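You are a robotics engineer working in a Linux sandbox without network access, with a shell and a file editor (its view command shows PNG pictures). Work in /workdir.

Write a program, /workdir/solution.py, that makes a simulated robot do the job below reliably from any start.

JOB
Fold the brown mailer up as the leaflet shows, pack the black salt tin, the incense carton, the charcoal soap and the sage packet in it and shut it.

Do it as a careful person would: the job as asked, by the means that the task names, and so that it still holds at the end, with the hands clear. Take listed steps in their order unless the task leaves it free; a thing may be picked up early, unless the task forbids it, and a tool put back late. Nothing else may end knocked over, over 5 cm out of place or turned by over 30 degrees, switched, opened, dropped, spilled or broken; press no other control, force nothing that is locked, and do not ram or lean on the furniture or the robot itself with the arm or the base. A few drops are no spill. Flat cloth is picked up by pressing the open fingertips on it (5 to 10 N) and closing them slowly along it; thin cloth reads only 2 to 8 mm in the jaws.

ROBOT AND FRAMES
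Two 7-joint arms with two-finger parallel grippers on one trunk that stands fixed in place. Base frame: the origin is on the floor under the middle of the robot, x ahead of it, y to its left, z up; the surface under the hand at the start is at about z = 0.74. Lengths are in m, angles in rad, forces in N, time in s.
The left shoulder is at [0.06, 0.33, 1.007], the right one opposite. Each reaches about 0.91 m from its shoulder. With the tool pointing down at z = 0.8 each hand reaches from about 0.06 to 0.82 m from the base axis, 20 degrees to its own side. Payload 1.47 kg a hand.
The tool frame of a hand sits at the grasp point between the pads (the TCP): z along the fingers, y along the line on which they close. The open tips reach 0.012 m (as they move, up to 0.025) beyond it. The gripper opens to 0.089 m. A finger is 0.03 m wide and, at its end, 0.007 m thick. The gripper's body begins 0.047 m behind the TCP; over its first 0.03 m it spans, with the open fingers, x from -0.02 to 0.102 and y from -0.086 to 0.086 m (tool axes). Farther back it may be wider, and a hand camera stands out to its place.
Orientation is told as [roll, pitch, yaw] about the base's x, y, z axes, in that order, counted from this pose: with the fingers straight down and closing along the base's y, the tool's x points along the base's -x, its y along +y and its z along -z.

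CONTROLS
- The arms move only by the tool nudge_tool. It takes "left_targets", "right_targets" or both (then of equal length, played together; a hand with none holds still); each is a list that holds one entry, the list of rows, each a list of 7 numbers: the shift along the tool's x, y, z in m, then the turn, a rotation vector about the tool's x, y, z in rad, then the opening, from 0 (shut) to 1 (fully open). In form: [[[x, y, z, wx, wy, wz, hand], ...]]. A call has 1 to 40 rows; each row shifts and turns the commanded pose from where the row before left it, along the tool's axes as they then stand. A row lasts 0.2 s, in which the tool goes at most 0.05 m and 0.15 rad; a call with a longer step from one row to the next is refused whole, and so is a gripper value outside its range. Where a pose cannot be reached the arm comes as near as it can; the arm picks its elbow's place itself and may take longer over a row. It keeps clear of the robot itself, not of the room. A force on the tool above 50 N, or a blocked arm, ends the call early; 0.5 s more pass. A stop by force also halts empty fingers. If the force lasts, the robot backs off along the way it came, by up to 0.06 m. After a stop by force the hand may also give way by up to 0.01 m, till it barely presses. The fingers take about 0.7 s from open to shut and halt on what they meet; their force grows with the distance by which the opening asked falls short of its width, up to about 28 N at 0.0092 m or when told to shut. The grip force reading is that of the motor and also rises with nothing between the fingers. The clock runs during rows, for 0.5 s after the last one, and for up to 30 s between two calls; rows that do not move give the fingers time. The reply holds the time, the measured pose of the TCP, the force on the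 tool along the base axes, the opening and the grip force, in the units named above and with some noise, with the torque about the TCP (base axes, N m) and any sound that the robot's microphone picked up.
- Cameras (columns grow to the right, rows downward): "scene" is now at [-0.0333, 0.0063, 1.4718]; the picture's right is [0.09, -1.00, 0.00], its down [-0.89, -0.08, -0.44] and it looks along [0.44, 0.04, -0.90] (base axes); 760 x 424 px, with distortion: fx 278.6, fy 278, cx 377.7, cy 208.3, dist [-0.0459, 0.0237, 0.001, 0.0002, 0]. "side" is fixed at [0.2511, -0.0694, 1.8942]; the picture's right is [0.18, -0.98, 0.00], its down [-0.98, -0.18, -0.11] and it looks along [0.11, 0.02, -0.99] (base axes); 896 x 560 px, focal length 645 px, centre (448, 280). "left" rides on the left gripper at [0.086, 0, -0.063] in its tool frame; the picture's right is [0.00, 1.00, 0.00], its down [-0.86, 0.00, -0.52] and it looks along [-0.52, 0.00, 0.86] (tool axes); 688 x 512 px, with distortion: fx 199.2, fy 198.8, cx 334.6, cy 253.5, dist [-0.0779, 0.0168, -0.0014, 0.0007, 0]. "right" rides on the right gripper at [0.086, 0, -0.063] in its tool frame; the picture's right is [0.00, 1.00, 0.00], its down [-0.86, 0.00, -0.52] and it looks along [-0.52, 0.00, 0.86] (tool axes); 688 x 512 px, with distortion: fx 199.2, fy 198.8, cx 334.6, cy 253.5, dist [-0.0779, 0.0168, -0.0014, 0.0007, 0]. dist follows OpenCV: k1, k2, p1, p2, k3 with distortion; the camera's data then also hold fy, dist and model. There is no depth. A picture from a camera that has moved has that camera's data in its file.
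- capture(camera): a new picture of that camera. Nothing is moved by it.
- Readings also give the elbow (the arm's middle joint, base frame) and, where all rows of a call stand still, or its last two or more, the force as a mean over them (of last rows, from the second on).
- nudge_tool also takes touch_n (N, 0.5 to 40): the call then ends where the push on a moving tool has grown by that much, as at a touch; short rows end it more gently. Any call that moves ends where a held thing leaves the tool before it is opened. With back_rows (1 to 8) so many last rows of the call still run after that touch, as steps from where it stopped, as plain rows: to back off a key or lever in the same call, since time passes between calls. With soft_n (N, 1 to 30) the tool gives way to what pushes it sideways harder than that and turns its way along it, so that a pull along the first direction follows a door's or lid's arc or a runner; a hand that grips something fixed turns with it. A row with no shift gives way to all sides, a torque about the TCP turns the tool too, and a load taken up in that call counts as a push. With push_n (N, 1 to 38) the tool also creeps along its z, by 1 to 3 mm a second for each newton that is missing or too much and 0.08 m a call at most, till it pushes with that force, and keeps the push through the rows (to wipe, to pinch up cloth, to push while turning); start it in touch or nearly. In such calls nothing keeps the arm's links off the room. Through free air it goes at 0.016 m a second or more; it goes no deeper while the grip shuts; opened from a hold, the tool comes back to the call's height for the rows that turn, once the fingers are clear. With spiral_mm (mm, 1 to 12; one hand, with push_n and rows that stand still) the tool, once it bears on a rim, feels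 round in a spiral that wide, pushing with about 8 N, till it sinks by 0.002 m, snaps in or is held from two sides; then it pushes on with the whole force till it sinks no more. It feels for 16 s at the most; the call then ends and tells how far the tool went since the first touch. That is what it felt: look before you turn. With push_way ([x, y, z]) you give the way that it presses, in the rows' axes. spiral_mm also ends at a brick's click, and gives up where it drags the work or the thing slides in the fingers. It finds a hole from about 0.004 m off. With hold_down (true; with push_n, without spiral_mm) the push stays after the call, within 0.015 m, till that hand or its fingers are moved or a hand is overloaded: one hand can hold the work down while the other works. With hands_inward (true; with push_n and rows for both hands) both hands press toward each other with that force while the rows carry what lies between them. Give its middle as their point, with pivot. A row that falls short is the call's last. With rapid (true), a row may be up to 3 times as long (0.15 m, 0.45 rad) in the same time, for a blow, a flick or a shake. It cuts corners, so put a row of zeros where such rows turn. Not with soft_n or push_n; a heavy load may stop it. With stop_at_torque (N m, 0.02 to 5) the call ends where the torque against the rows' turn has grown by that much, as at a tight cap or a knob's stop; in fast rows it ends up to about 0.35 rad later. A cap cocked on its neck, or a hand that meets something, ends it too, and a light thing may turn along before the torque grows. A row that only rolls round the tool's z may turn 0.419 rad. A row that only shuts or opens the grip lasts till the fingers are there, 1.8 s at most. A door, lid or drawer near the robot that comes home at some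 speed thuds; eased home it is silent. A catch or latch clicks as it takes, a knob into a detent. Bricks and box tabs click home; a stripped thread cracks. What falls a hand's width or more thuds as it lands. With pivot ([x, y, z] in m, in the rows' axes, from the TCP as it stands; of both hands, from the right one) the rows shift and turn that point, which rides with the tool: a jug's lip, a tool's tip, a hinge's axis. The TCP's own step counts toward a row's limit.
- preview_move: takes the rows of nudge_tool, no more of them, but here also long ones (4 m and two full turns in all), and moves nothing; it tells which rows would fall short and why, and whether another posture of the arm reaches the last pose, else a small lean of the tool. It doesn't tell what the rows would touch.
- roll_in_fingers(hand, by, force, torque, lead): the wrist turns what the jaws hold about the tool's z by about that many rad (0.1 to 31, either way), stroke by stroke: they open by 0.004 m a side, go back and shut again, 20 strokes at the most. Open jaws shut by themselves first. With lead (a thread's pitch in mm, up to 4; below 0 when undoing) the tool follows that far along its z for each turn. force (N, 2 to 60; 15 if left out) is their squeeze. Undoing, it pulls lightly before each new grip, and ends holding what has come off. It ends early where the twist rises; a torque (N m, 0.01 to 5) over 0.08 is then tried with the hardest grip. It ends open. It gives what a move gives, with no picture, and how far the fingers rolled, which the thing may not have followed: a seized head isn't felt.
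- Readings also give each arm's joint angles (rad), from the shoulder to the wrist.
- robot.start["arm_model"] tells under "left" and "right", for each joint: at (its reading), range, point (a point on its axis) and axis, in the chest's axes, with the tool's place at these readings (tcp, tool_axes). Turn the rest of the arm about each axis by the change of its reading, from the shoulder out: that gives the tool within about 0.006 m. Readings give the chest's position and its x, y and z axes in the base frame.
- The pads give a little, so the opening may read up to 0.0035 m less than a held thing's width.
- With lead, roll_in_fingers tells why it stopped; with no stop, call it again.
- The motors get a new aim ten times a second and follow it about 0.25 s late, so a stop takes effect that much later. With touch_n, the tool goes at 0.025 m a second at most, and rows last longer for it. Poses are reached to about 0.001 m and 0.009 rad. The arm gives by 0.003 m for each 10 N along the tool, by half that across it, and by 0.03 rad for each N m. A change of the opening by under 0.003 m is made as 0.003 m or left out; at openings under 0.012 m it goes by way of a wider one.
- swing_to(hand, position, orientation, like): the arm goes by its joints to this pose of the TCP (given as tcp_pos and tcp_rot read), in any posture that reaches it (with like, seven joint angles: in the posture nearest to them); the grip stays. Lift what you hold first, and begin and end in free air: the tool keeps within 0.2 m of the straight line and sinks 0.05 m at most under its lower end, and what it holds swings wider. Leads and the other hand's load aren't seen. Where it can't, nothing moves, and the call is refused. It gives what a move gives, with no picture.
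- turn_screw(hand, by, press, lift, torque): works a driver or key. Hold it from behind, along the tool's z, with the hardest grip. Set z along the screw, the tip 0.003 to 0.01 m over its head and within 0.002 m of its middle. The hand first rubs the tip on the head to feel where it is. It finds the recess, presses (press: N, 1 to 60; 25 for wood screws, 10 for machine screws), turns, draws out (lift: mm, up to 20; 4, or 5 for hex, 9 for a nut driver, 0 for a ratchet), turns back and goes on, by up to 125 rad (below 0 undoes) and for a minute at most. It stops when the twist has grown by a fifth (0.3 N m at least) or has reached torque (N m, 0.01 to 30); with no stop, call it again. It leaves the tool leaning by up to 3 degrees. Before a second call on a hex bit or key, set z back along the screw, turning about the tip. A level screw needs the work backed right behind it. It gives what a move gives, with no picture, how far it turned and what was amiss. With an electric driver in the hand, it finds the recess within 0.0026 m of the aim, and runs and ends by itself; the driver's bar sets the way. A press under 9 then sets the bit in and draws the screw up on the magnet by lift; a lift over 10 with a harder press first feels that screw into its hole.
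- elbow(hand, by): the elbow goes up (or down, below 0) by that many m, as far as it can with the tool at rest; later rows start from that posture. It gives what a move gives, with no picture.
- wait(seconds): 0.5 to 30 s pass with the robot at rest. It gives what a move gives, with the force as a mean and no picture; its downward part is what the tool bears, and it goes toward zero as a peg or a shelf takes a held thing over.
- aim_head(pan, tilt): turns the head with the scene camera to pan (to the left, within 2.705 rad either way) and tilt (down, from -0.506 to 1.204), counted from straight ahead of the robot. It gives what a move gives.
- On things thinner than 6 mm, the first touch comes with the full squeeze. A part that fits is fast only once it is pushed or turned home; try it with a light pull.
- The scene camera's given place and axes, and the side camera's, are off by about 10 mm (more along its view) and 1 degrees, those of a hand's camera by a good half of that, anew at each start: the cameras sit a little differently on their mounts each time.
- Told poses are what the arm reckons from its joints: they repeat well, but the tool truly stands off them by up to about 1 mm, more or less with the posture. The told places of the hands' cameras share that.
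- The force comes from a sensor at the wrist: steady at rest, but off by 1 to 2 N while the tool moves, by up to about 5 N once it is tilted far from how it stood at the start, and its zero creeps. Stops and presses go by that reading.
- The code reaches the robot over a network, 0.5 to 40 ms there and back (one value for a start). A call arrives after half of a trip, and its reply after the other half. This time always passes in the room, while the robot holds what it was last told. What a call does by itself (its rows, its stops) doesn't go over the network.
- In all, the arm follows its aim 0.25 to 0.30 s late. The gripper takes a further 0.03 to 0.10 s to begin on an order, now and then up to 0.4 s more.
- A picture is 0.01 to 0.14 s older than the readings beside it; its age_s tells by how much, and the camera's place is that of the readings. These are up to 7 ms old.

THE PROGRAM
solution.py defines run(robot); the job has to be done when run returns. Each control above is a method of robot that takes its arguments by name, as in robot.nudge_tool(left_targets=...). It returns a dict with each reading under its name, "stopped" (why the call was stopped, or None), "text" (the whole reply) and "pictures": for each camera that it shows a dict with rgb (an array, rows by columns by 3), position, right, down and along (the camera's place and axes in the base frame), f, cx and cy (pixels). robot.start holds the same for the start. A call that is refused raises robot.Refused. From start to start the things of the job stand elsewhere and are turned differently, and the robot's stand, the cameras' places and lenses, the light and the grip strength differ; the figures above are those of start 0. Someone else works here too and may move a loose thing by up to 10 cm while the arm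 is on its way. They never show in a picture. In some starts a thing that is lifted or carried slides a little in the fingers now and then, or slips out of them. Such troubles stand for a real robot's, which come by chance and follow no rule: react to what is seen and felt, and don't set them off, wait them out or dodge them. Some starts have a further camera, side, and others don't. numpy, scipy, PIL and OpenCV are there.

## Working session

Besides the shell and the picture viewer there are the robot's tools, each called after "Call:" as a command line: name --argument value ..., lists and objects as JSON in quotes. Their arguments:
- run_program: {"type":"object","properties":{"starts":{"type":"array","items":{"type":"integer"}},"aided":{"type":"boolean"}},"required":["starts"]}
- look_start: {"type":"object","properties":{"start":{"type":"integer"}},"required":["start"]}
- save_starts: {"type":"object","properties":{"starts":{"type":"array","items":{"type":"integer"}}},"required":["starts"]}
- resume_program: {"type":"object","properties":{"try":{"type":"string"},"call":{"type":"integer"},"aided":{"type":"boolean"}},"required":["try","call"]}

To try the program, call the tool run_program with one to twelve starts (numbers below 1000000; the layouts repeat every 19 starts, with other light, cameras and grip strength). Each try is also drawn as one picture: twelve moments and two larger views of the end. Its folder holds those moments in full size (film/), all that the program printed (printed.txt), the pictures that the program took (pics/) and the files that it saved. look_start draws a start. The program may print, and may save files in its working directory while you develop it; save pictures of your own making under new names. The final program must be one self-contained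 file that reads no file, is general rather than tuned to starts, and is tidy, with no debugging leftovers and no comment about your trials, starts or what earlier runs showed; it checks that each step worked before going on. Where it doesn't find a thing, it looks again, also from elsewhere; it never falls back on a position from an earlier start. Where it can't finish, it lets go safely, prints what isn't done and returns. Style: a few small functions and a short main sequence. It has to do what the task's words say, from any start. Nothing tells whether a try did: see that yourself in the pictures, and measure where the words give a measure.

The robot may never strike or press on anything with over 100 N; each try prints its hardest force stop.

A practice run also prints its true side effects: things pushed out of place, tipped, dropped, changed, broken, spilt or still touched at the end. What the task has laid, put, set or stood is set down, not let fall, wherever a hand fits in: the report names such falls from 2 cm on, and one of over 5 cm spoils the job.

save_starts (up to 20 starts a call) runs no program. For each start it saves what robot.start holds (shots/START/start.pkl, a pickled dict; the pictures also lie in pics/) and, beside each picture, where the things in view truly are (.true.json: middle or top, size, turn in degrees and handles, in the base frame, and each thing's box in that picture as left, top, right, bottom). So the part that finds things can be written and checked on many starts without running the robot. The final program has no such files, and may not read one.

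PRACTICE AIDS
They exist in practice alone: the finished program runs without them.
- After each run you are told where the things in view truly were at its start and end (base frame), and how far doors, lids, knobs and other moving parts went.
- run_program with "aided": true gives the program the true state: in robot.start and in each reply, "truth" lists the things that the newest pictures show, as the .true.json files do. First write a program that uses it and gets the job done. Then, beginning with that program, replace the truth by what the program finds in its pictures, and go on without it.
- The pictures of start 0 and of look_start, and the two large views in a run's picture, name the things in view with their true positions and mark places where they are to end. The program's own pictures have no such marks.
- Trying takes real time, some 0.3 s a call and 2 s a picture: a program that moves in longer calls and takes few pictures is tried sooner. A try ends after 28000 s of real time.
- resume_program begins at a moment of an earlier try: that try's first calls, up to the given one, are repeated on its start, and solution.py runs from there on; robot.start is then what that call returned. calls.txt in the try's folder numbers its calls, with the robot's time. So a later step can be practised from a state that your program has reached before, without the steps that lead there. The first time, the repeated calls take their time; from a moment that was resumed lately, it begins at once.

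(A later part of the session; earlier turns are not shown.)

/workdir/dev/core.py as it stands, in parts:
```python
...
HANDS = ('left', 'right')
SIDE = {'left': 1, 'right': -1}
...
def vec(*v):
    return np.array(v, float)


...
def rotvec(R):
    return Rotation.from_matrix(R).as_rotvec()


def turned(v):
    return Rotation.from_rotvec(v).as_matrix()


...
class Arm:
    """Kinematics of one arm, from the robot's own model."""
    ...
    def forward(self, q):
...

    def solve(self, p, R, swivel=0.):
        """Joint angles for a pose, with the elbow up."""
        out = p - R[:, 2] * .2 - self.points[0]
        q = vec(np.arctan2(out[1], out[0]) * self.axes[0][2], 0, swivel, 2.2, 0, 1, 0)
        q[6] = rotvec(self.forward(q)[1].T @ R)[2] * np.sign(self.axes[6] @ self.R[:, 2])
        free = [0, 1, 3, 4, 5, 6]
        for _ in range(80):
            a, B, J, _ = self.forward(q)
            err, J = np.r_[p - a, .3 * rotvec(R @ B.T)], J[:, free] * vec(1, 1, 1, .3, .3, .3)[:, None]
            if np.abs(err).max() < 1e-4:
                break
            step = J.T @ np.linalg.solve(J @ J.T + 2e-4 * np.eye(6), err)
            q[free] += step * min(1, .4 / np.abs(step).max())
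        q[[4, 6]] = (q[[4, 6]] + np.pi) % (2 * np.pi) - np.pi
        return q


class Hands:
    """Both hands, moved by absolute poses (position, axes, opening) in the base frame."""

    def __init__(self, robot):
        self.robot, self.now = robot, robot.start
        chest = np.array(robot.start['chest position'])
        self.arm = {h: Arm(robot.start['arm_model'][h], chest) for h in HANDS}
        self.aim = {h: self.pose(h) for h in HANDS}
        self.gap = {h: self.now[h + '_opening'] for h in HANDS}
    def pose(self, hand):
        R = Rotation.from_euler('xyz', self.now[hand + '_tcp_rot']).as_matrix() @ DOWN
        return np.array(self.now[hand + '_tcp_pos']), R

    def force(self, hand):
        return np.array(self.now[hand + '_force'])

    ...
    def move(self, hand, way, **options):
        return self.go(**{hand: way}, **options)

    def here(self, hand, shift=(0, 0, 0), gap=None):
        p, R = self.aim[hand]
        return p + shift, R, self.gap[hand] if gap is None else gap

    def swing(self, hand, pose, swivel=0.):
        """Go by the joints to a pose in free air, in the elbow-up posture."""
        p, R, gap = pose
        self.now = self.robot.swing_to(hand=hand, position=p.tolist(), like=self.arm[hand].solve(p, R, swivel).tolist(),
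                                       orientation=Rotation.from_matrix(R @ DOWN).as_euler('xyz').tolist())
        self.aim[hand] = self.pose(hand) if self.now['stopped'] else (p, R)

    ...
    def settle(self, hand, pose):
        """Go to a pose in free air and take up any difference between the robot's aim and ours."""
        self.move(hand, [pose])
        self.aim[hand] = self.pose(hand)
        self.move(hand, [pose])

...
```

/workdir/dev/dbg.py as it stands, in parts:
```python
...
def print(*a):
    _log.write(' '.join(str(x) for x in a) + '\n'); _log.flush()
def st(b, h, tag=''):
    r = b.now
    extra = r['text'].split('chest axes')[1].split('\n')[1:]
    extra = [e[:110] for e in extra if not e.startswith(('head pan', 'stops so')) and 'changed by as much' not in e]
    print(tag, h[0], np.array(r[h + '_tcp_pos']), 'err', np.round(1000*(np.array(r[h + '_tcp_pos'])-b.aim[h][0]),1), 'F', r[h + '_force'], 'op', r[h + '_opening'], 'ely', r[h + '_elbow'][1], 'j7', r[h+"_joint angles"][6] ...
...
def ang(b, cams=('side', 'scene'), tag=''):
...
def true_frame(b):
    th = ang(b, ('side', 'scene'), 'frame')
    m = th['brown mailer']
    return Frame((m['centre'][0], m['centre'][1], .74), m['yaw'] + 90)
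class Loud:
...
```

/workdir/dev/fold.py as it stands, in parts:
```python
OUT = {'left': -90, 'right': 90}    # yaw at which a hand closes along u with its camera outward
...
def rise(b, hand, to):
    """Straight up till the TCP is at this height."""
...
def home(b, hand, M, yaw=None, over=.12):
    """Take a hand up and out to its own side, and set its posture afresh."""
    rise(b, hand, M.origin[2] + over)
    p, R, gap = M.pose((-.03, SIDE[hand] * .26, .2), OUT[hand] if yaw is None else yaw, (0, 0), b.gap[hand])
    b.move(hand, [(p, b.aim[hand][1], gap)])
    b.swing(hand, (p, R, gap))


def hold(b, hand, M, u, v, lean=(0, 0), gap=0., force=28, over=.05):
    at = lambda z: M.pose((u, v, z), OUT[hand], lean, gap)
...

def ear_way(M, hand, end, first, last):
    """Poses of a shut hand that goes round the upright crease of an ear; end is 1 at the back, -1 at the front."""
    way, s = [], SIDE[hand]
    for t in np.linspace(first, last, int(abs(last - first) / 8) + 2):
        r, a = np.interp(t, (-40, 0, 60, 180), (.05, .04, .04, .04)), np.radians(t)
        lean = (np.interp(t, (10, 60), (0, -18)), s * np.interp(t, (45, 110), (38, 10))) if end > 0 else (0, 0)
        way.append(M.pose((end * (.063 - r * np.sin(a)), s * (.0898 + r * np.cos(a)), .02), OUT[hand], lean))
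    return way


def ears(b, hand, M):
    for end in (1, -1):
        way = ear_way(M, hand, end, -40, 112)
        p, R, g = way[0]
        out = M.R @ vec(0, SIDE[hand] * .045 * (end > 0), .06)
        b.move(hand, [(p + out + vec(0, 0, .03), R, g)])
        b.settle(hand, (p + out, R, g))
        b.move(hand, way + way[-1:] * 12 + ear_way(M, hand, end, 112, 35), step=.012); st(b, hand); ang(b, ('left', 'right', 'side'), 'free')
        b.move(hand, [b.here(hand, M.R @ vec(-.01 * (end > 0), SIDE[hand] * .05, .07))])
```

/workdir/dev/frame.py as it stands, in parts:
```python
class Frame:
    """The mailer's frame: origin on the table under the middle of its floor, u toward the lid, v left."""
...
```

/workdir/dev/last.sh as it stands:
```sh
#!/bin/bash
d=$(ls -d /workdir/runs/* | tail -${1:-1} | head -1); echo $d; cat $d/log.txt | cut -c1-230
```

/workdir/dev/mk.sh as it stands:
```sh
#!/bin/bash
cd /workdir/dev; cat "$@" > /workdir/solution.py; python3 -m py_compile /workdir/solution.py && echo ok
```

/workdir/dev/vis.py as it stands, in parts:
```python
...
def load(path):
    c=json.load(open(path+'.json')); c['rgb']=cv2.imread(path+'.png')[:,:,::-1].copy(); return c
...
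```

Call:
resume_program --try "025_start0" --call 115 --aided true

```text
start 0: the program ran to its end; ended at 236 s after 63 calls; force stops 0; side effects: order box left inner is still touched; picture: runs/027_start0/film.png
truly, at the start (base frame, m): brown mailer middle [0.389, -0.002, 0.741], turned -90.0 degrees; black salt tin middle [0.355, 0.302, 0.749], turned -117.0 degrees; brown mailer inside top [0.393, -0.002, 0.743], turned -90.0 degrees; incense carton middle [0.323, 0.426, 0.749], turned -26.0 degrees; charcoal soap middle [0.357, -0.302, 0.749], turned -95.0 degrees; sage packet middle [0.313, -0.397, 0.749], turned 138.0 degrees; leaflet middle [0.595, -0.393, 0.873], turned -77.0 degrees; brown mailer right lid wing middle [0.563, -0.107, 0.741], turned to 0.0 degrees (shut 90.0, open 0.0); brown mailer right back ear middle [0.475, -0.117, 0.741], turned to 0.0 degrees (shut 90.0, open 0.0); brown mailer right inner wall middle [0.389, -0.196, 0.741], turned to 0.0 degrees (shut 90.0, open 0.0); brown mailer right wall top middle [0.389, -0.162, 0.741], turned to 0.0 degrees (shut 90.0, open 0.0); brown mailer left inner wall middle [0.389, 0.192, 0.741], turned to 0.0 degrees (shut 90.0, open 0.0); brown mailer left wall top middle [0.389, 0.158, 0.741], turned to 0.0 degrees (shut 90.0, open 0.0); brown mailer left outer wall middle [0.389, 0.123, 0.741], turned to -0.0 degrees (shut 90.0, open 0.0); brown mailer right outer wall middle [0.389, -0.127, 0.741], turned to -0.0 degrees (shut 90.0, open 0.0); brown mailer left back ear middle [0.475, 0.113, 0.741], turned to 0.0 degrees (shut 90.0, open 0.0)
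truly, at the end (base frame, m): brown mailer middle [0.394, -0.02, 0.742], turned -90.0 degrees; black salt tin middle [0.355, 0.302, 0.749], turned -117.0 degrees; brown mailer inside top [0.398, -0.02, 0.743], turned -90.0 degrees; incense carton middle [0.323, 0.426, 0.749], turned -26.0 degrees; charcoal soap middle [0.357, -0.302, 0.749], turned -95.0 degrees; sage packet middle [0.313, -0.397, 0.749], turned 138.0 degrees; brown mailer left inner wall middle [0.392, 0.174, 0.741], turned to 0.1 degrees (shut 90.0, open 0.0); brown mailer left wall top middle [0.393, 0.14, 0.741], turned to -0.1 degrees (shut 90.0, open 0.0); brown mailer left outer wall middle [0.393, 0.105, 0.741], turned to -0.0 degrees (shut 90.0, open 0.0); brown mailer left front ear middle [0.35, 0.082, 0.776], turned to 59.4 degrees (shut 90.0, open 0.0); brown mailer left back ear middle [0.437, 0.077, 0.778], turned to 74.8 degrees (shut 90.0, open 0.0); brown mailer left lid wing middle [0.484, 0.086, 0.855], turned to -0.1 degrees (shut 90.0, open 0.0); brown mailer front wall middle [0.33, -0.021, 0.772], turned to 75.8 degrees (shut 90.0, open 0.0); brown mailer back wall middle [0.461, -0.02, 0.771], turned to 70.6 degrees (shut 90.0, open 0.0); brown mailer right lid wing middle [0.485, -0.125, 0.855], turned to -0.1 degrees (shut 90.0, open 0.0); brown mailer lid middle [0.484, -0.019, 0.854], turned to 5.7 degrees (shut 90.0, open 0.0)
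truly, parts that move: brown mailer right lid wing turns from 90 (shut) to 0 (open) degrees: 0 at the start, -0.1 to 0.1 on the way, -0.1 at the end; brown mailer right back ear turns from 90 (shut) to 0 (open) degrees: 0 at the start, -1.3 to 136.8 on the way, 76.6 at the end; brown mailer right inner wall turns from 90 (shut) to 0 (open) degrees: 0 at the start, 0 to 0.4 on the way, 0.3 at the end; brown mailer right wall top turns from 90 (shut) to 0 (open) degrees: 0 at the start, -0.3 to 0 on the way, -0.3 at the end; brown mailer left inner wall turns from 90 (shut) to 0 (open) degrees: 0 at the start, 0 to 0.2 on the way, 0.1 at the end; brown mailer left wall top turns from 90 (shut) to 0 (open) degrees: 0 at the start, -0.1 to 0.3 on the way, -0.1 at the end; brown mailer left outer wall turns from 90 (shut) to 0 (open) degrees: -0 at the start, -0 to -0 on the way, -0 at the end; brown mailer right outer wall turns from 90 (shut) to 0 (open) degrees: -0 at the start, -0 to 0.1 on the way, 0.1 at the end
```

```bash
cd /workdir; dev/last.sh
```

```text
/workdir/runs/027_start0
frame M [0.387, -0.004, 0.742] -90.0 0 bw=77.3 fw=79.5 rbe=-1.3 rfe=-1.1
 l [0.4225 0.1343 0.7788] err [-1.   0.8 -0.1] F [0.0, -0.4, 0.3] op 0.0 ely 0.3111 j7 0.473
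free M [0.387, -0.004, 0.742] -90.0 0 bw=71.9 fw=79.6 lbe=74.9 rbe=-1.3 rfe=-1.1
 l [0.3476 0.1191 0.7839] err [ 0.7  0.5 -0.5] F [-0.3, 0.0, 0.1] op 0.0 ely 0.301 j7 2.22
free M [0.392, -0.02, 0.742] -90.0 0 bw=71.9 fw=79.6 lbe=74.8 lfe=59.5 lwt=0.3 rbe=-1.3 rfe=-1.1 riw=0.4 rwt=-0.3
  #24 nudge: stopped in row 3 (right hand): the held thing left the tool; the commanded pose is now the measured one
frame M [0.392, -0.02, 0.742] -90.0 0 bw=71.9 fw=79.6 lfe=59.5 lwt=0.3 rbe=-1.3 rfe=-1.1 riw=0.3 rwt=-0.3
frame M [0.392, -0.02, 0.742] -90.0 0 bw=71.7 fw=79.7 lbe=74.8 lfe=59.5 riw=0.3
 r [ 0.4278 -0.1571  0.7797] err [-0.7  0.4  0.8] F [-0.2, 0.1, -1.0] op 0.0 ely -0.306 j7 0.469
free M [0.391, -0.02, 0.742] -90.0 0 bw=70.7 fw=79.6 lfe=59.4 rbe=76.7 rfe=-1.1 riw=0.3 rwt=-0.3
 r [ 0.3522 -0.1431  0.7843] err [ 0.3 -0.5 -0.1] F [-0.2, 0.1, -0.8] op 0.0 ely -0.301 j7 2.114
free M [0.394, -0.02, 0.742] -90.0 0 bw=70.7 fw=76.1 lbe=74.8 lfe=59.4 rbe=76.6 rfe=78.3 riw=0.3 rwt=-0.3
end M [0.394, -0.02, 0.742] -90.0 0 bw=70.6 fw=75.8 lbe=74.8 lfe=59.4 l=5.7
calls 63
```

```bash
cd /workdir; python3 - <<'E'
import json
for r in ('026','027'):
  print(r)
  for l in list(open('runs/%s_start0/joints.txt'%r))[:30 if r=='026' else 16]:
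    d=json.loads(l); print(d['n'],d['time'],d['left_tcp_pos'],d['left_force'],d['right_tcp_pos'],d['right_force'])
E
ls runs/027_start0/pics runs/027_start0/film
```

```text
026
3 143.9 [0.4827, 0.1848, 0.8694] [0.0, -0.8, 0.5] [0.387, -0.1938, 0.7661] [-3.3, -1.3, 26.9]
4 144.7 [0.4818, 0.1847, 0.8392] [0.4, -0.2, 0.2] [0.387, -0.1938, 0.7661] [-3.5, -1.7, 27.2]
5 146.3 [0.4823, 0.1841, 0.8385] [0.4, -0.2, 0.3] [0.3871, -0.1938, 0.7661] [-3.3, -1.7, 27.2]
6 151.7 [0.4497, 0.141, 0.7787] [1.2, 0.3, 0.2] [0.3871, -0.1938, 0.7661] [-3.3, -1.7, 27.2]
10 156.1 [0.4075, 0.1186, 0.7793] [-0.1, 0.6, 0.6] [0.387, -0.1938, 0.7661] [-3.3, -1.9, 27.1]
14 160.2 [0.4022, 0.0854, 0.7818] [-0.4, 0.6, 0.6] [0.387, -0.1938, 0.7661] [-3.4, -1.9, 27.2]
18 163.7 [0.4056, 0.0735, 0.7823] [-0.3, 0.1, 0.5] [0.387, -0.1937, 0.7661] [-3.3, -1.8, 27.1]
22 167.2 [0.423, 0.134, 0.7788] [0.1, -1.0, 0.1] [0.387, -0.1937, 0.7661] [-3.5, -1.9, 27.3]
26 172.8 [0.4089, 0.0675, 0.7826] [-0.5, 0.5, 0.4] [0.3871, -0.1937, 0.7661] [-3.4, -1.6, 26.9]
30 176.1 [0.4225, 0.1343, 0.7777] [-0.2, -0.4, 0.3] [0.3871, -0.1937, 0.7661] [-3.5, -1.9, 27.0]
34 181.8 [0.4129, 0.0622, 0.7829] [-0.9, -0.2, 0.5] [0.3871, -0.1937, 0.7661] [-3.5, -1.7, 26.8]
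38 185.2 [0.4226, 0.1339, 0.7788] [0.2, -0.5, 0.3] [0.3871, -0.1937, 0.7661] [-3.5, -2.0, 27.0]
42 186.7 [0.4123, 0.1836, 0.8485] [0.3, -0.2, 0.0] [0.3871, -0.1937, 0.7661] [-3.4, -1.7, 26.8]
43 188.6 [0.2911, 0.1245, 0.8743] [-0.1, 0.0, 0.4] [0.3871, -0.1937, 0.7661] [-3.2, -1.6, 26.4]
44 189.5 [0.2903, 0.1248, 0.8438] [0.0, -0.1, 0.5] [0.3871, -0.1937, 0.7661] [-3.6, -1.8, 26.8]
45 190.3 [0.292, 0.1241, 0.8449] [-0.2, 0.0, 0.6] [0.3871, -0.1937, 0.7661] [-3.6, -1.8, 27.2]
46 195.2 [0.3248, 0.1258, 0.7846] [-1.5, 1.4, 0.5] [0.3871, -0.1937, 0.7661] [-3.3, -1.6, 26.7]
50 199.7 [0.3591, 0.1061, 0.7852] [0.1, 1.5, 0.6] [0.3876, -0.1936, 0.7659] [-3.0, -1.5, 28.6]
54 203.8 [0.3647, 0.0791, 0.7851] [0.9, 0.2, 2.1] [0.3876, -0.1936, 0.7659] [-3.0, -1.7, 28.6]
58 207.0 [0.3616, 0.069, 0.7853] [0.5, 0.7, 0.1] [0.3875, -0.1936, 0.7659] [-3.0, -2.0, 28.6]
62 210.0 [0.3481, 0.1185, 0.7849] [0.0, 0.3, 0.3] [0.3875, -0.1936, 0.7659] [-3.1, -2.0, 28.8]
66 215.3 [0.3582, 0.0627, 0.7852] [0.6, 0.2, 0.7] [0.3875, -0.1936, 0.7659] [-3.2, -1.8, 28.6]
70 218.5 [0.3474, 0.1188, 0.7842] [0.0, 0.2, 0.2] [0.3875, -0.1936, 0.7659] [-3.0, -2.0, 28.5]
74 224.0 [0.3536, 0.0578, 0.7848] [0.7, 0.0, 0.3] [0.3875, -0.1936, 0.7659] [-3.1, -1.7, 28.5]
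78 227.4 [0.3477, 0.1184, 0.7846] [0.0, -0.5, 0.2] [0.3875, -0.1936, 0.7659] [-3.2, -2.1, 28.8]
82 228.7 [0.3471, 0.1678, 0.8548] [0.2, -0.3, 0.3] [0.3875, -0.1936, 0.7659] [-3.2, -2.0, 28.8]
83 229.4 [0.3478, 0.1684, 0.8603] [0.3, 0.0, 0.3] [0.3875, -0.1936, 0.7659] [-3.0, -1.7, 28.4]
84 230.8 [0.356, 0.256, 0.9641] [-0.3, 0.0, 0.2] [0.3875, -0.1936, 0.7659] [-3.2, -2.1, 28.5]
85 232.1 [0.357, 0.2565, 0.964] [-0.2, -0.1, 0.2] [0.3875, -0.1936, 0.7659] [-3.1, -1.9, 28.5]
027
3 144.8 [0.481, 0.1848, 0.8683] [0.3, -0.1, 0.2] [0.3871, -0.1938, 0.7661] [-3.2, -1.7, 27.1]
4 145.5 [0.4814, 0.1851, 0.8384] [0.3, -0.3, 0.1] [0.387, -0.1938, 0.7661] [-3.3, -1.6, 27.4]
5 146.3 [0.4819, 0.1841, 0.8394] [0.4, -0.3, 0.1] [0.3871, -0.1938, 0.7661] [-3.2, -1.7, 26.8]
6 155.4 [0.4043, 0.0753, 0.7831] [-0.5, 0.3, 0.7] [0.3871, -0.1938, 0.7661] [-3.3, -1.8, 27.0]
7 158.1 [0.4225, 0.1343, 0.7788] [0.0, -0.4, 0.3] [0.3871, -0.1938, 0.7661] [-3.3, -1.8, 27.2]
11 160.2 [0.4144, 0.1841, 0.8502] [0.2, -0.1, 0.1] [0.3871, -0.1938, 0.7661] [-3.2, -1.5, 26.6]
12 161.9 [0.2915, 0.125, 0.8749] [-0.6, -0.3, 0.4] [0.3871, -0.1938, 0.7661] [-3.3, -1.4, 27.0]
13 162.7 [0.2915, 0.1241, 0.8449] [-0.4, -0.1, 0.2] [0.3871, -0.1937, 0.7661] [-3.5, -1.5, 27.5]
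14 163.5 [0.2922, 0.1245, 0.8443] [-0.2, -0.1, 0.3] [0.3871, -0.1938, 0.7661] [-3.3, -1.5, 27.0]
15 172.2 [0.3645, 0.0812, 0.7844] [0.6, 0.9, 0.6] [0.3903, -0.1976, 0.7631] [1.2, -10.9, 28.3]
16 174.3 [0.3476, 0.1191, 0.7839] [-0.3, 0.0, 0.1] [0.3903, -0.1975, 0.7631] [1.3, -10.5, 28.1]
20 175.6 [0.3466, 0.1683, 0.8543] [-0.4, 0.6, -0.1] [0.3903, -0.1975, 0.7631] [1.3, -10.9, 28.1]
21 177.2 [0.3461, 0.1688, 0.8593] [-0.1, -0.1, 0.4] [0.3903, -0.1975, 0.7631] [1.3, -10.6, 28.2]
22 178.6 [0.358, 0.2574, 0.9647] [0.0, 0.2, 0.2] [0.3903, -0.1974, 0.763] [1.3, -10.7, 28.0]
23 180.0 [0.3566, 0.2563, 0.9645] [-0.5, 0.1, 0.5] [0.3903, -0.1974, 0.763] [1.3, -10.4, 28.0]
24 180.8 [0.3571, 0.2562, 0.9647] [-0.1, -0.1, 0.3] [0.3817, -0.195, 0.8153] [-0.5, -0.4, -0.6]
runs/027_start0/film:
00_141s.png
01_142s.png
02_155s.png
03_172s.png
04_182s.png
05_184s.png
06_194s.png
07_194s.png
08_206s.png
09_223s.png
10_236s.png
11_236s.png

runs/027_start0/pics:
139_side.json
139_side.png
140_scene.json
140_scene.png
147_left.json
147_left.png
148_right.json
148_right.png
149_side.json
149_side.png
157_left.json
157_left.png
158_right.json
158_right.png
159_side.json
159_side.png
169_side.json
169_side.png
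170_scene.json
170_scene.png
180_side.json
180_side.png
181_scene.json
181_scene.png
188_left.json
188_left.png
189_right.json
189_right.png
190_side.json
190_side.png
198_left.json
198_left.png
199_right.json
199_right.png
200_side.json
200_side.png
206_left.json
206_left.png
207_right.json
207_right.png
208_side.json
208_side.png
```

```bash
cd /workdir; cat dev/kin.py; cat > /tmp/t1.py <<'E'
import pickle,sys
exec(open('/workdir/dev/core.py').read()); exec(open('/workdir/dev/frame.py').read())
np.set_printoptions(suppress=True,precision=2,linewidth=200)
s=pickle.load(open('/workdir/shots/0/start.pkl','rb'))
ch=np.array(s['chest position'])
for h in HANDS:
  A=Arm(s['arm_model'][h],ch); sg=SIDE[h]
  for mx,my in ((.39,0),(.43,.08),(.43,-.05)):
    M=Frame((mx,my,.74),0)
    for nm,p in (('pry',M.pose((-.012,sg*.235,0),0,(0,sg*6),.04,sg)),('wrap',M.pose((-.012,sg*.07,.08),0,(0,sg*30),.04,-sg)),('pinch',M.pose((-.012,sg*.085,.025),0,(0,0),.01)),('fear',M.pose((-.1,sg*.128,.012),0,(-8,0),.0)),('home',M.pose((-.03,sg*.26,.2),0))):
      print(h,mx,my,nm,*[ (A.solve(p[0],p[1],sw)[[1,4,5,6]]) for sw in (0,-sg*.3,-sg*.6)], np.array([A.forward(A.solve(p[0],p[1],sw))[3][3][1] for sw in (0,-sg*.3,-sg*.6)]))
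E
python3 /tmp/t1.py
```

```text
import numpy as np, pickle
from scipy.spatial.transform import Rotation as Rot
np.set_printoptions(suppress=True, precision=3, linewidth=200)
def rod(a, t):
    K = np.array([[0,-a[2],a[1]],[a[2],0,-a[0]],[-a[1],a[0],0]])
    return np.eye(3) + np.sin(t)*K + (1-np.cos(t))*K@K
class Arm:
    def __init__(s, m, chest=(0,0,1.007)):
        s.at=np.array(m['at']); s.pt=np.array(m['point'])+chest; s.ax=np.array(m['axis']); s.ax/=np.linalg.norm(s.ax,axis=1)[:,None]
        s.tcp=np.array(m['tcp'])+chest; s.R=Rot.from_matrix(np.array(m['tool_axes']).T).as_matrix(); s.rng=np.array(m['range'])
    def fk(s,q):
        R=np.eye(3); t=np.zeros(3); P=[];Z=[]
        for i in range(7):
            P.append(R@s.pt[i]+t); Z.append(R@s.ax[i])
            Q=rod(s.ax[i],q[i]-s.at[i]); t=t+R@(s.pt[i]-Q@s.pt[i]); R=R@Q
        p=R@s.tcp+t; P=np.array(P); Z=np.array(Z)
        return p,R@s.R,np.vstack([np.cross(Z,p-P).T,Z.T]),P
    def step(s,q,p,R,W=None,it=3):
        W=np.ones(7) if W is None else W
        for _ in range(it):
            a,B,J,_=s.fk(q); e=np.r_[p-a,Rot.from_matrix(R@B.T).as_rotvec()]
            JW=J*W; q=q+JW.T@np.linalg.solve(JW@J.T+1e-6*np.eye(6),e)
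        return q
def arms(k=17):
    m=pickle.load(open(f'/workdir/shots/{k}/start.pkl','rb'))['arm_model']
    return {h:Arm(m[h]) for h in m}
left 0.39 0 pry [ 0.01  0.28  0.36 -3.08] [ 0.01  0.29  0.36 -3.08] [ 0.01  0.3   0.37 -3.09] [0.31 0.31 0.31]
left 0.39 0 wrap [-0.08  1.01  0.55  2.76] [-0.09  0.98  0.53  2.77] [-0.1   0.94  0.5   2.8 ] [0.32 0.32 0.33]
left 0.39 0 pinch [ 0.11 -0.    0.53 -2.49] [ 0.12  0.07  0.53 -2.53] [ 0.14  0.15  0.54 -2.6 ] [0.28 0.27 0.26]
left 0.39 0 fear [-0.15 -0.33  0.29 -2.11] [-0.16 -0.46  0.31 -2.01] [-0.17 -0.59  0.33 -1.92] [0.33 0.34 0.35]
left 0.39 0 home [-0.56 -0.    1.14 -2.91] [-0.59 -0.18  1.16 -2.75] [-0.69 -0.39  1.22 -2.55] [0.36 0.41 0.47]
left 0.43 0.08 pry [0.08 0.26 0.42 2.97] [0.08 0.32 0.43 2.93] [0.1  0.38 0.44 2.88] [0.32 0.32 0.31]
left 0.43 0.08 wrap [-0.04  0.88  0.69  2.63] [-0.04  0.86  0.68  2.64] [-0.05  0.85  0.67  2.65] [0.32 0.33 0.33]
left 0.43 0.08 pinch [ 0.09 -0.    0.53 -2.71] [ 0.1   0.06  0.53 -2.75] [ 0.11  0.13  0.53 -2.8 ] [0.3  0.29 0.28]
left 0.43 0.08 fear [-0.2  -0.24  0.24 -2.5 ] [-0.2  -0.43  0.26 -2.36] [-0.22 -0.62  0.29 -2.24] [0.33 0.35 0.36]
left 0.43 0.08 home [-0.44 -0.    1.11  3.11] [-0.46 -0.15  1.12 -3.04] [-0.54 -0.32  1.16 -2.89] [0.33 0.37 0.42]
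left 0.43 -0.05 pry [ 0.15  0.25  0.4  -2.96] [ 0.16  0.36  0.41 -3.04] [ 0.19  0.49  0.44 -3.13] [0.29 0.28 0.26]
left 0.43 -0.05 wrap [0.09 1.   0.53 2.83] [0.09 1.03 0.55 2.81] [0.11 1.06 0.58 2.79] [0.29 0.28 0.27]
left 0.43 -0.05 pinch [ 0.27 -0.    0.6  -2.45] [ 0.29  0.15  0.61 -2.56] [ 0.33  0.32  0.63 -2.68] [0.25 0.23 0.21]
left 0.43 -0.05 fear [ 0.03 -0.31  0.32 -2.09] [ 0.03 -0.28  0.32 -2.11] [ 0.04 -0.25  0.32 -2.13] [0.29 0.29 0.28]
left 0.43 -0.05 home [-0.36 -0.    1.09 -2.8 ] [-0.38 -0.12  1.1  -2.7 ] [-0.45 -0.27  1.13 -2.57] [0.35 0.38 0.42]
right 0.39 0 pry [ 0.01  0.28  0.36 -3.08] [ 0.01  0.27  0.36 -3.07] [ 0.01  0.26  0.36 -3.07] [-0.31 -0.31 -0.31]
right 0.39 0 wrap [-0.08  1.01  0.55  2.76] [-0.08  1.04  0.57  2.74] [-0.1   1.07  0.59  2.72] [-0.32 -0.31 -0.3 ]
right 0.39 0 pinch [ 0.11 -0.    0.53 -2.48] [ 0.12 -0.07  0.53 -2.44] [ 0.14 -0.15  0.54 -2.37] [-0.28 -0.29 -0.3 ]
right 0.39 0 fear [-0.15 -0.33  0.29 -2.11] [-0.16 -0.18  0.28 -2.21] [-0.18  0.01  0.27 -2.34] [-0.33 -0.32 -0.3 ]
right 0.39 0 home [-0.56 -0.    1.14 -2.91] [-0.59  0.18  1.16 -3.08] [-0.69  0.39  1.22  3.01] [-0.36 -0.3  -0.23]
right 0.43 0.08 pry [ 0.18  0.24  0.4  -2.88] [ 0.19  0.1   0.39 -2.78] [ 0.22 -0.07  0.39 -2.65] [-0.28 -0.3  -0.32]
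right 0.43 0.08 wrap [0.13 1.01 0.5  2.89] [0.14 0.96 0.47 2.92] [0.15 0.89 0.44 2.96] [-0.28 -0.29 -0.3 ]
right 0.43 0.08 pinch [ 0.32 -0.    0.63 -2.4 ] [ 0.34 -0.17  0.64 -2.29] [ 0.39 -0.36  0.67 -2.15] [-0.23 -0.25 -0.28]
right 0.43 0.08 fear [ 0.09 -0.3   0.35 -2.04] [ 0.09 -0.37  0.36 -1.99] [ 0.11 -0.46  0.38 -1.93] [-0.27 -0.28 -0.29]
right 0.43 0.08 home [-0.32 -0.    1.09 -2.73] [-0.34  0.11  1.09 -2.82] [-0.4   0.25  1.12 -2.94] [-0.35 -0.32 -0.28]
right 0.43 -0.05 pry [0.08 0.26 0.41 3.05] [0.09 0.2  0.4  3.1 ] [ 0.1   0.12  0.4  -3.13] [-0.32 -0.33 -0.34]
right 0.43 -0.05 wrap [-0.02  0.91  0.65  2.67] [-0.02  0.92  0.65  2.67] [-0.03  0.93  0.66  2.66] [-0.32 -0.31 -0.31]
right 0.43 -0.05 pinch [ 0.13 -0.    0.54 -2.64] [ 0.13 -0.08  0.54 -2.59] [ 0.16 -0.17  0.55 -2.52] [-0.29 -0.3  -0.31]
right 0.43 -0.05 fear [-0.15 -0.27  0.26 -2.37] [-0.16 -0.11  0.25 -2.49] [-0.18  0.09  0.25 -2.62] [-0.33 -0.31 -0.3 ]
right 0.43 -0.05 home [-0.44 -0.    1.11 -3.08] [-0.46  0.15  1.12  3.07] [-0.54  0.32  1.16  2.92] [-0.33 -0.29 -0.24]
```

```bash
cd /workdir; python3 - <<'E'
s=open('dev/core.py').read()
i=s.index('    def solve('); j=s.index('class Hands')
s=s[:i]+'''    def solve(self, p, R, flare=0.):
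        """Joint angles for a pose, with the elbow up and this far (m) to the left of the arm's upright plane."""
        out = p - R[:, 2] * .2 - self.points[0]
        across = vec(-out[1], out[0], 0) / np.hypot(*out[:2])
        q = vec(np.arctan2(out[1], out[0]) * self.axes[0][2], 0, 0, 2.2, 0, 1, 0)
        q[6] = rotvec(self.forward(q)[1].T @ R)[2] * np.sign(self.axes[6] @ self.R[:, 2])
        for _ in range(100):
            a, B, J, points = self.forward(q)
            err = np.r_[p - a, .3 * rotvec(R @ B.T), flare - (points[3] - points[0]) @ across]
            elbow = np.cross(J[3:].T, points[3] - points) @ across * (np.arange(7) < 3)
            J = np.vstack([J[:3], .3 * J[3:], elbow])
            if np.abs(err).max() < 1e-4:
                break
            step = J.T @ np.linalg.solve(J @ J.T + 2e-4 * np.eye(7), err)
            q += step * min(1, .4 / np.abs(step).max())
        q[[4, 6]] = (q[[4, 6]] + np.pi) % (2 * np.pi) - np.pi
        return q


'''+s[j:]
s=s.replace('swivel=0.','flare=0.').replace('solve(p, R, swivel)','solve(p, R, flare * SIDE[hand])')
open('dev/core.py','w').write(s)
E
cat > dev/simik.py <<'E'
import pickle,sys
exec(open('/workdir/dev/core.py').read()); exec(open('/workdir/dev/frame.py').read())
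np.set_printoptions(suppress=True,precision=2,linewidth=200)
_s=pickle.load(open('/workdir/shots/0/start.pkl','rb'))
ARM={h:Arm(_s['arm_model'][h],np.array(_s['chest position'])) for h in HANDS}
def follow(h,q,way,step=.01):
    A=ARM[h]; out=[]; E=[]
    p,R=A.forward(q)[:2]
    for P,Q,g in way:
        sp=rotvec(R.T@Q); n=int(max(1,np.linalg.norm(P-p)/step,np.linalg.norm(sp)/.03))
        for t in np.arange(1,n+1)/n:
            for _ in range(2):
                a,B,J,pts=A.forward(q); e=np.r_[p+(P-p)*t-a,rotvec(R@turned(sp*t)@B.T)]
                q=q+J.T@np.linalg.solve(J@J.T+1e-5*np.eye(6),e)
            out.append(q); E.append(pts[3])
        p,R=P,Q
    return np.array(out),np.array(E)
E
cat > /tmp/t1.py <<'E'
exec(open('/workdir/dev/simik.py').read())
print(ARM['left'].range.T)
h='left'; sg=1
for yaw,lu,fl in ((0,0,0),(0,0,.08),(0,0,.14),(0,-8,.1),(180,-18,0),(180,-18,-.05),(180,-18,.08)):
  for mx,my in ((.38,0),(.44,0),(.43,.1),(.43,-.05),(.38,.1)):
    M=Frame((mx,my,.74),0)
    way=[M.pose((-.012,.26,.1),yaw),M.pose((-.012,.235,0),yaw,(0,6),.04,1),M.pose((-.012,.16,.1),yaw,(0,12),.04,1),M.pose((-.012,.21,.02),yaw,(0,30),.02,-1),M.pose((-.012,.1,.11),yaw,(lu,30),.04,-1),M.pose((-.012,.06,.066),yaw,(lu,30),.045,-1),M.pose((-.012,.085,.025),yaw,(lu,0),.01,-1)]
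    q=ARM[h].solve(*way[0][:2],fl)
    if yaw==0 and q[6]>0: q[6]-=2*np.pi
    Q,E=follow(h,q,way)
    print(yaw,lu,fl,mx,my,'min',Q.min(0),'max',Q.max(0),'el',E[:,1].max().round(2),'speed',np.abs(np.diff(Q,axis=0)).max().round(2))
E
python3 /tmp/t1.py
```

```text
[[-3.05 -2.02 -3.05 -0.05 -3.05 -1.66 -3.05]
 [ 3.05  2.06  3.05  3.16  3.05  3.11  3.05]]
0 0 0 0.38 0 min [ 0.22 -0.37 -0.33  2.54  0.    0.36 -3.96] max [ 0.7   0.08  0.06  2.78  1.1   0.78 -2.48] el 0.35 speed 0.1
0 0 0 0.44 0 min [ 0.14 -0.16 -0.07  2.36  0.    0.41 -3.91] max [ 0.61  0.21  0.11  2.58  1.    0.77 -2.57] el 0.33 speed 0.08
0 0 0 0.43 0.1 min [-0.09 -0.21 -0.15  2.52 -0.02  0.43 -4.04] max [ 0.25  0.14  0.12  2.65  0.91  0.83 -2.76] el 0.35 speed 0.07
0 0 0 0.43 -0.05 min [ 0.26 -0.15 -0.09  2.28  0.    0.4  -3.86] max [ 0.77  0.27  0.13  2.57  1.06  0.77 -2.49] el 0.33 speed 0.09
0 0 0 0.38 0.1 min [-0.1  -0.39 -0.33  2.69  0.    0.39 -4.08] max [ 0.31  0.02  0.2   2.82  0.93  0.81 -2.74] el 0.34 speed 0.08
0 0 0.08 0.38 0 min [ 0.86 -0.46 -1.57  2.51 -0.37  0.25 -3.4 ] max [ 2.01  0.32 -0.66  2.82  0.58  0.83 -2.63] el 0.46 speed 0.18
0 0 0.08 0.44 0 min [ 1.25 -0.51 -2.41  2.35 -0.38  0.31 -3.43] max [ 2.97  0.28 -1.02  2.62  0.72  0.82 -2.32] el 0.47 speed 0.31
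0 0 0.08 0.43 0.1 min [ 0.84 -0.48 -2.06  2.55 -0.38  0.46 -3.59] max [ 2.4   0.17 -0.93  2.65  0.57  0.82 -2.58] el 0.48 speed 0.2
0 0 0.08 0.43 -0.05 min [ 1.41 -0.44 -2.57  2.27 -0.38  0.26 -3.34] max [ 3.24  0.29 -0.97  2.64  0.72  0.82 -2.25] el 0.43 speed 0.36
0 0 0.08 0.38 0.1 min [ 0.51 -0.5  -1.63  2.72 -0.37  0.38 -3.73] max [ 1.29 -0.08 -0.61  2.83  0.52  0.84 -2.65] el 0.44 speed 0.14
0 0 0.14 0.38 0 min [ 1.16 -0.69 -1.99  2.52 -0.62  0.23 -2.9 ] max [ 2.62 -0.2  -0.96  2.81 -0.22  0.93 -2.2 ] el 0.53 speed 0.16
0 0 0.14 0.44 0 min [ 1.48 -0.83 -2.09  2.32 -0.71  0.35 -2.76] max [ 2.65 -0.43 -1.27  2.59 -0.49  0.92 -2.12] el 0.55 speed 0.08
0 0 0.14 0.43 0.1 min [ 1.11 -0.8  -1.88  2.54 -0.63  0.46 -3.09] max [ 2.21 -0.24 -1.18  2.64 -0.36  0.92 -2.44] el 0.55 speed 0.09
0 0 0.14 0.43 -0.05 min [ 1.63 -0.81 -2.14  2.24 -0.74  0.29 -2.6 ] max [ 2.83 -0.43 -1.28  2.61 -0.51  0.92 -2.  ] el 0.53 speed 0.08
0 0 0.14 0.38 0.1 min [ 0.81 -0.75 -1.7   2.71 -0.62  0.41 -3.21] max [ 1.51 -0.14 -0.93  2.82 -0.23  0.94 -2.52] el 0.53 speed 0.12
0 -8 0.1 0.38 0 min [ 0.98 -0.55 -1.64  2.64 -0.46 -0.   -3.18] max [ 1.9   0.08 -0.77  2.89  0.17  0.86 -2.37] el 0.49 speed 0.22
0 -8 0.1 0.44 0 min [ 1.35 -0.63 -2.44  2.45 -0.51  0.08 -3.07] max [ 3.   -0.18 -1.15  2.69 -0.02  0.84 -2.14] el 0.5 speed 0.17
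0 -8 0.1 0.43 0.1 min [ 0.95 -0.57 -2.    2.57 -0.47  0.22 -3.4 ] max [ 1.94  0.03 -1.03  2.77  0.19  0.84 -2.66] el 0.5 speed 0.32
0 -8 0.1 0.43 -0.05 min [ 1.51 -0.64 -2.54  2.36 -0.52  0.02 -2.9 ] max [ 3.22 -0.19 -1.17  2.68 -0.09  0.84 -2.03] el 0.49 speed 0.16
0 -8 0.1 0.38 0.1 min [ 0.62 -0.66 -1.65  2.73 -0.46  0.19 -3.51] max [ 1.29 -0.12 -0.44  2.94  0.16  0.86 -2.42] el 0.48 speed 0.13
180 -18 0 0.38 0 min [-0.3  -0.37 -0.32  2.64 -0.91 -0.07 -0.99] max [0.9  0.06 0.94 2.86 1.89 0.78 1.52] el 0.37 speed 0.54
180 -18 0 0.44 0 min [ 0.18 -0.19 -0.66  2.52 -0.41 -0.01 -0.87] max [1.29 0.18 0.25 2.66 1.65 0.77 1.04] el 0.33 speed 0.25
180 -18 0 0.43 0.1 min [-0.5  -0.37 -0.12  2.54 -0.82  0.01 -0.94] max [0.31 0.1  0.82 2.83 1.5  0.78 1.12] el 0.34 speed 0.31
180 -18 0 0.43 -0.05 min [ 0.31 -0.15 -0.85  2.43  0.   -0.03 -0.83] max [1.64 0.31 0.26 2.62 1.71 0.77 0.84] el 0.33 speed 0.21
180 -18 0 0.38 0.1 min [-0.42 -0.59 -0.3   2.71 -0.    0.02 -0.91] max [ 0.57 -0.03  1.09  2.98  1.55  0.79  0.42] el 0.37 speed 0.13
180 -18 -0.05 0.38 0 min [-0.94 -0.41  0.22  2.65 -0.24 -0.05 -0.94] max [ 0.29 -0.03  1.72  2.83  1.86  0.8   1.02] el 0.32 speed 0.37
180 -18 -0.05 0.44 0 min [-0.73 -0.36 -0.25  2.51 -0.63 -0.04 -0.9 ] max [0.85 0.18 1.28 2.67 1.62 0.78 1.21] el 0.36 speed 0.25
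180 -18 -0.05 0.43 0.1 min [-1.09 -0.49  0.62  2.56  0.06  0.07 -0.95] max [-0.51  0.13  1.73  2.78  1.58  0.83 -0.02] el 0.37 speed 0.11
180 -18 -0.05 0.43 -0.05 min [-0.64 -0.26  0.81  2.03 -0.11 -0.97 -1.23] max [0.1  0.8  1.4  2.61 1.83 0.78 0.34] el 0.35 speed 0.22
180 -18 -0.05 0.38 0.1 min [-0.56 -0.63  0.21  2.71  0.23  0.08 -0.91] max [-0.02 -0.03  1.33  2.95  1.62  0.84  0.11] el 0.34 speed 0.1
180 -18 0.08 0.38 0 min [-0.19 -0.5  -1.5   2.66 -0.89 -0.26 -0.17] max [2.01 0.05 0.84 2.96 0.43 0.83 1.5 ] el 0.46 speed 0.58
180 -18 0.08 0.44 0 min [ 1.23 -0.45 -3.26  2.52 -0.69 -0.18 -0.39] max [ 3.85  0.26 -1.01  2.78  0.71  0.82  1.25] el 0.45 speed 0.27
180 -18 0.08 0.43 0.1 min [ 0.49 -0.56 -1.8   2.57 -0.81 -0.06 -0.61] max [ 1.58  0.22 -0.17  2.9   0.63  0.82  1.12] el 0.47 speed 0.25
180 -18 0.08 0.43 -0.05 min [ 1.41 -0.54 -3.62  2.46 -0.43 -0.2   0.09] max [ 4.36  0.02 -1.08  2.74  0.31  0.82  1.16] el 0.46 speed 0.42
180 -18 0.08 0.38 0.1 min [-0.32 -0.71 -1.48  2.73 -0.37 -0.09 -0.52] max [ 1.32 -0.06  0.87  3.06  0.41  0.84  0.69] el 0.46 speed 0.16
```

```bash
cd /workdir; python3 - <<'E'
s=open('dev/fold.py').read()
i=s.index('def ear_way(')
s=s[:i]+'''def ear_way(M, hand, end, first, last):
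    """Poses of a shut hand that goes round the upright crease of an ear; end is 1 at the back, -1 at the front."""
    way, s = [], SIDE[hand]
    for t in np.linspace(first, last, int(abs(last - first) / 8) + 2):
        r, a = np.interp(t, (-40, 0), (.05, .04)), np.radians(t)
        u, v = end * (.063 - r * np.sin(a)), s * (.0898 + r * np.cos(a))
        if end > 0:
            way.append(M.pose((u, v, .018), OUT[hand], (np.interp(t, (10, 60), (0, -18)), s * np.interp(t, (45, 110), (38, 10)))))
        else:
            way.append(M.pose((u, v, .011), s * 10, (np.interp(t, (30, 70), (-8, 0)), s * np.interp(t, (0, 45), (0, 12)))))
    return way


def ears(b, hand, M):
    for end in (1, -1):
        way = ear_way(M, hand, end, -40, 112)
        p, R, g = way[0]
        out = M.R @ vec(0, SIDE[hand] * .045 * (end > 0), .06)
        if end < 0:
            home(b, hand, M)
            b.swing(hand, (p + vec(0, 0, .17), R, g))
        b.move(hand, [(p + out + vec(0, 0, .03), R, g)])
        b.settle(hand, (p + out, R, g))
        last = -40
        for t in (-15, 0, 12, 24, 36, 48, 60, 72, 84, 96, 112):
            b.move(hand, ear_way(M, hand, end, last, t), step=.012); last = t; ang(b, (hand,), '%d %s' % (t, b.force(hand)))
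        b.move(hand, way[-1:] * 12 + ear_way(M, hand, end, 112, 35), step=.012); st(b, hand); ang(b, ('left', 'right', 'side'), 'free')
        b.move(hand, [b.here(hand, M.R @ vec(-.01 * (end > 0), SIDE[hand] * .05 * (end > 0), .07))])
'''
s=s.replace('''    p, R, gap = M.pose((-.03, SIDE[hand] * .26, .2), OUT[hand] if yaw is None else yaw, (0, 0), b.gap[hand])
    b.move(hand, [(p, b.aim[hand][1], gap)])
    b.swing''','''    p, R, gap = M.pose((-.03, SIDE[hand] * .26, .2), OUT[hand] if yaw is None else yaw, (0, 0), b.gap[hand])
    if abs(b.now[hand + '_joint angles'][6]) > 2:
        rise(b, hand, p[2])
    else:
        b.move(hand, [(p, b.aim[hand][1], gap)])
    b.swing''')
open('dev/fold.py','w').write(s)
E
cat > dev/e13.py <<'E'
def run(robot):
    b = Hands(Loud(robot)); M = true_frame(b)
    ears(b, 'left', M)
    home(b, 'left', M)
    print('calls', b.robot.n)
E
dev/mk.sh core.py dbg.py frame.py fold.py e13.py
```

```text
ok
```

Call:
resume_program --try "025_start0" --call 115 --aided true

```text
start 0: the program ran to its end; ended at 209 s after 69 calls; force stops 0; side effects: order box right inner is still touched; picture: runs/028_start0/film.png
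truly, at the start (base frame, m): brown mailer middle [0.389, -0.002, 0.741], turned -90.0 degrees; black salt tin middle [0.355, 0.302, 0.749], turned -117.0 degrees; brown mailer inside top [0.393, -0.002, 0.743], turned -90.0 degrees; incense carton middle [0.323, 0.426, 0.749], turned -26.0 degrees; charcoal soap middle [0.357, -0.302, 0.749], turned -95.0 degrees; sage packet middle [0.313, -0.397, 0.749], turned 138.0 degrees; leaflet middle [0.595, -0.393, 0.873], turned -77.0 degrees; brown mailer right lid wing middle [0.563, -0.107, 0.741], turned to 0.0 degrees (shut 90.0, open 0.0); brown mailer right back ear middle [0.475, -0.117, 0.741], turned to 0.0 degrees (shut 90.0, open 0.0); brown mailer right inner wall middle [0.389, -0.196, 0.741], turned to 0.0 degrees (shut 90.0, open 0.0); brown mailer right wall top middle [0.389, -0.162, 0.741], turned to 0.0 degrees (shut 90.0, open 0.0); brown mailer left inner wall middle [0.389, 0.192, 0.741], turned to 0.0 degrees (shut 90.0, open 0.0); brown mailer left wall top middle [0.389, 0.158, 0.741], turned to 0.0 degrees (shut 90.0, open 0.0); brown mailer left outer wall middle [0.389, 0.123, 0.741], turned to -0.0 degrees (shut 90.0, open 0.0); brown mailer right outer wall middle [0.389, -0.127, 0.741], turned to -0.0 degrees (shut 90.0, open 0.0); brown mailer left back ear middle [0.475, 0.113, 0.741], turned to 0.0 degrees (shut 90.0, open 0.0)
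truly, at the end (base frame, m): brown mailer middle [0.388, -0.004, 0.742], turned -90.0 degrees; black salt tin middle [0.355, 0.302, 0.749], turned -117.0 degrees; brown mailer inside top [0.392, -0.004, 0.743], turned -90.0 degrees; incense carton middle [0.323, 0.426, 0.749], turned -26.0 degrees; charcoal soap middle [0.357, -0.302, 0.749], turned -95.0 degrees; sage packet middle [0.313, -0.397, 0.749], turned 138.0 degrees; brown mailer right inner wall middle [0.387, -0.198, 0.741], turned to 0.2 degrees (shut 90.0, open 0.0); brown mailer right wall top middle [0.388, -0.163, 0.741], turned to -0.2 degrees (shut 90.0, open 0.0); brown mailer right outer wall middle [0.388, -0.129, 0.742], turned to 0.0 degrees (shut 90.0, open 0.0); brown mailer right front ear middle [0.324, -0.118, 0.771], turned to -1.1 degrees (shut 90.0, open 0.0); brown mailer right back ear middle [0.454, -0.119, 0.77], turned to -1.3 degrees (shut 90.0, open 0.0); brown mailer right lid wing middle [0.475, -0.109, 0.856], turned to 0.1 degrees (shut 90.0, open 0.0); brown mailer front wall middle [0.324, -0.003, 0.772], turned to 76.1 degrees (shut 90.0, open 0.0); brown mailer back wall middle [0.455, -0.004, 0.772], turned to 71.9 degrees (shut 90.0, open 0.0); brown mailer left lid wing middle [0.476, 0.101, 0.855], turned to 0.1 degrees (shut 90.0, open 0.0); brown mailer lid middle [0.476, -0.004, 0.855], turned to 5.9 degrees (shut 90.0, open 0.0)
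truly, parts that move: brown mailer right lid wing turns from 90 (shut) to 0 (open) degrees: 0 at the start, 0 to 0.1 on the way, 0.1 at the end; brown mailer right back ear turns from 90 (shut) to 0 (open) degrees: 0 at the start, -1.3 to 0 on the way, -1.3 at the end; brown mailer right inner wall turns from 90 (shut) to 0 (open) degrees: 0 at the start, 0 to 0.2 on the way, 0.2 at the end; brown mailer right wall top turns from 90 (shut) to 0 (open) degrees: 0 at the start, -0.2 to 0 on the way, -0.2 at the end; brown mailer left inner wall turns from 90 (shut) to 0 (open) degrees: 0 at the start, 0 to 0 on the way, -0 at the end; brown mailer left wall top turns from 90 (shut) to 0 (open) degrees: 0 at the start, 0 to 0 on the way, 0 at the end; brown mailer left outer wall turns from 90 (shut) to 0 (open) degrees: -0 at the start, -0 to -0 on the way, -0 at the end; brown mailer right outer wall turns from 90 (shut) to 0 (open) degrees: -0 at the start, -0 to -0 on the way, 0 at the end
```

```bash
cd /workdir; dev/last.sh
```

```text
/workdir/runs/028_start0
frame M [0.387, -0.004, 0.742] -90.0 0 bw=77.3 fw=79.5 rbe=-1.3 rfe=-1.1
-15 [ 0.8 -0.1  0.3] M [0.387, -0.004, 0.742] -90.0 0 bw=77.3 fw=79.6 lbe=6.3 rbe=-1.3 rfe=-1.1
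0 [1.3 0.6 0.2] M [0.387, -0.004, 0.742] -90.0 0 bw=83.1 fw=79.6 lbe=15.3 rbe=-1.3 rfe=-1.1
12 [1.4 0.  0. ] M [0.387, -0.004, 0.742] -90.0 0 bw=87.1 fw=79.6 lbe=23 rbe=-1.3 rfe=-1.1
24 [1.3 1.3 0.4] M [0.387, -0.004, 0.742] -90.0 0 bw=91.1 fw=79.6 lbe=32.6 rbe=-1.3 rfe=-1.1
36 [1.2 1.2 0.9] M [0.387, -0.004, 0.742] -90.0 0 bw=91.1 fw=79.6 lbe=49.9 rbe=-1.3 rfe=-1.1
48 [0.6 0.7 0.8] M [0.387, -0.004, 0.742] -90.0 0 bw=91.1 fw=79.6 lbe=64.5 lfe=-1.1 rbe=-1.3
60 [ 0.6  1.  -0.2] M [0.387, -0.004, 0.742] -90.0 0 bw=91.1 fw=79.6 lbe=80.7 lfe=-1.1 rbe=-1.3
72 [0.3 1.3 0.1] M [0.387, -0.004, 0.742] -90.0 0 bw=89.4 fw=79.6 lbe=93.9 lfe=-1.1 rbe=-1.3
84 [-0.4  0.6  0.9] M [0.387, -0.004, 0.742] -90.0 0 bw=85.4 fw=79.6 lbe=108.6 lfe=-1.1 rbe=-1.3 rfe=-1.1
96 [-0.3  0.3  0.7] M [0.387, -0.004, 0.742] -90.0 0 bw=80.8 fw=79.6 lbe=122.3 lfe=-1.1 rbe=-1.3 rfe=-1.1
112 [-0.2  0.3  0.3] M [0.387, -0.004, 0.742] -90.0 0 bw=75 fw=79.6 lbe=135.7 lfe=-1.1 rbe=-1.3 rfe=-1.1
 l [0.4235 0.1343 0.7765] err [-0.   0.8 -0.4] F [0.2, -0.5, -0.1] op 0.0 ely 0.2851 j7 0.452
free M [0.387, -0.004, 0.742] -90.0 0 bw=71.9 fw=79.6 lbe=76.3 rbe=-1.3 rfe=-1.1
-15 [-0.7 -0.5  0.7] M [0.387, -0.004, 0.742] -90.0 0 bw=71.9 fw=82.5 lbe=76.3 lfe=3.5 rbe=-1.3 rfe=-1.1
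0 [-1.8  1.2  0.3] M [0.387, -0.004, 0.742] -90.0 0 bw=71.9 fw=86.6 lbe=76.3 lfe=18.3 rbe=-1.3 rfe=-1.1
12 [-1.3  0.3  0.8] M [0.388, -0.004, 0.742] -90.0 0 bw=71.9 fw=87.1 lbe=76.3 lfe=27.6 rbe=-1.3 rfe=-1.1
24 [-1.1  0.8  1.1] M [0.388, -0.004, 0.742] -90.0 0 bw=71.9 fw=87.1 lbe=76.3 lfe=40.2 rbe=-1.3 rfe=-1.1
36 [-1.1  1.5  0.2] M [0.388, -0.004, 0.742] -90.0 0 bw=71.9 fw=87.1 lbe=76.3 lfe=50.6 rbe=-1.3 rfe=-1.1
48 [-1.7  0.5  0.5] M [0.388, -0.004, 0.742] -90.0 0 bw=71.9 fw=87.1 lbe=76.3 lfe=63.7 rbe=-1.3 rfe=-1.1
60 [0.1 0.9 0.8] M [0.388, -0.004, 0.742] -90.0 0 bw=71.9 fw=86.6 lbe=76.3 lfe=76.9 rbe=-1.3 rfe=-1.1
72 [-0.6  1.2 -0.1] M [0.388, -0.004, 0.742] -90.0 0 bw=71.9 fw=85.4 lbe=76.3 lfe=92.8 rbe=-1.3 rfe=-1.1
84 [-0.2  1.9  0.3] M [0.388, -0.004, 0.742] -90.0 0 bw=71.9 fw=84.8 lbe=76.3 lfe=109 rbe=-1.3 rfe=-1.1
96 [0.5 1.4 0.6] M [0.388, -0.004, 0.742] -90.0 0 bw=71.9 fw=81.8 lbe=76.3 lfe=127.7 rbe=-1.3 rfe=-1.1
112 [0.4 1.3 0.7] M [0.388, -0.004, 0.742] -90.0 0 bw=71.9 fw=77.4 lbe=76.3 lfe=144.4 rbe=-1.3 rfe=-1.1
 l [0.3446 0.1222 0.774 ] err [ 0.6 -0.3 -0.9] F [0.0, 0.0, 0.0] op 0.0 ely 0.3011 j7 -2.621
free M [0.388, -0.004, 0.742] -90.0 0 bw=71.9 fw=76.1 lbe=76.3 lfe=80.7 rbe=-1.3 rfe=-1.1
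calls 69
```

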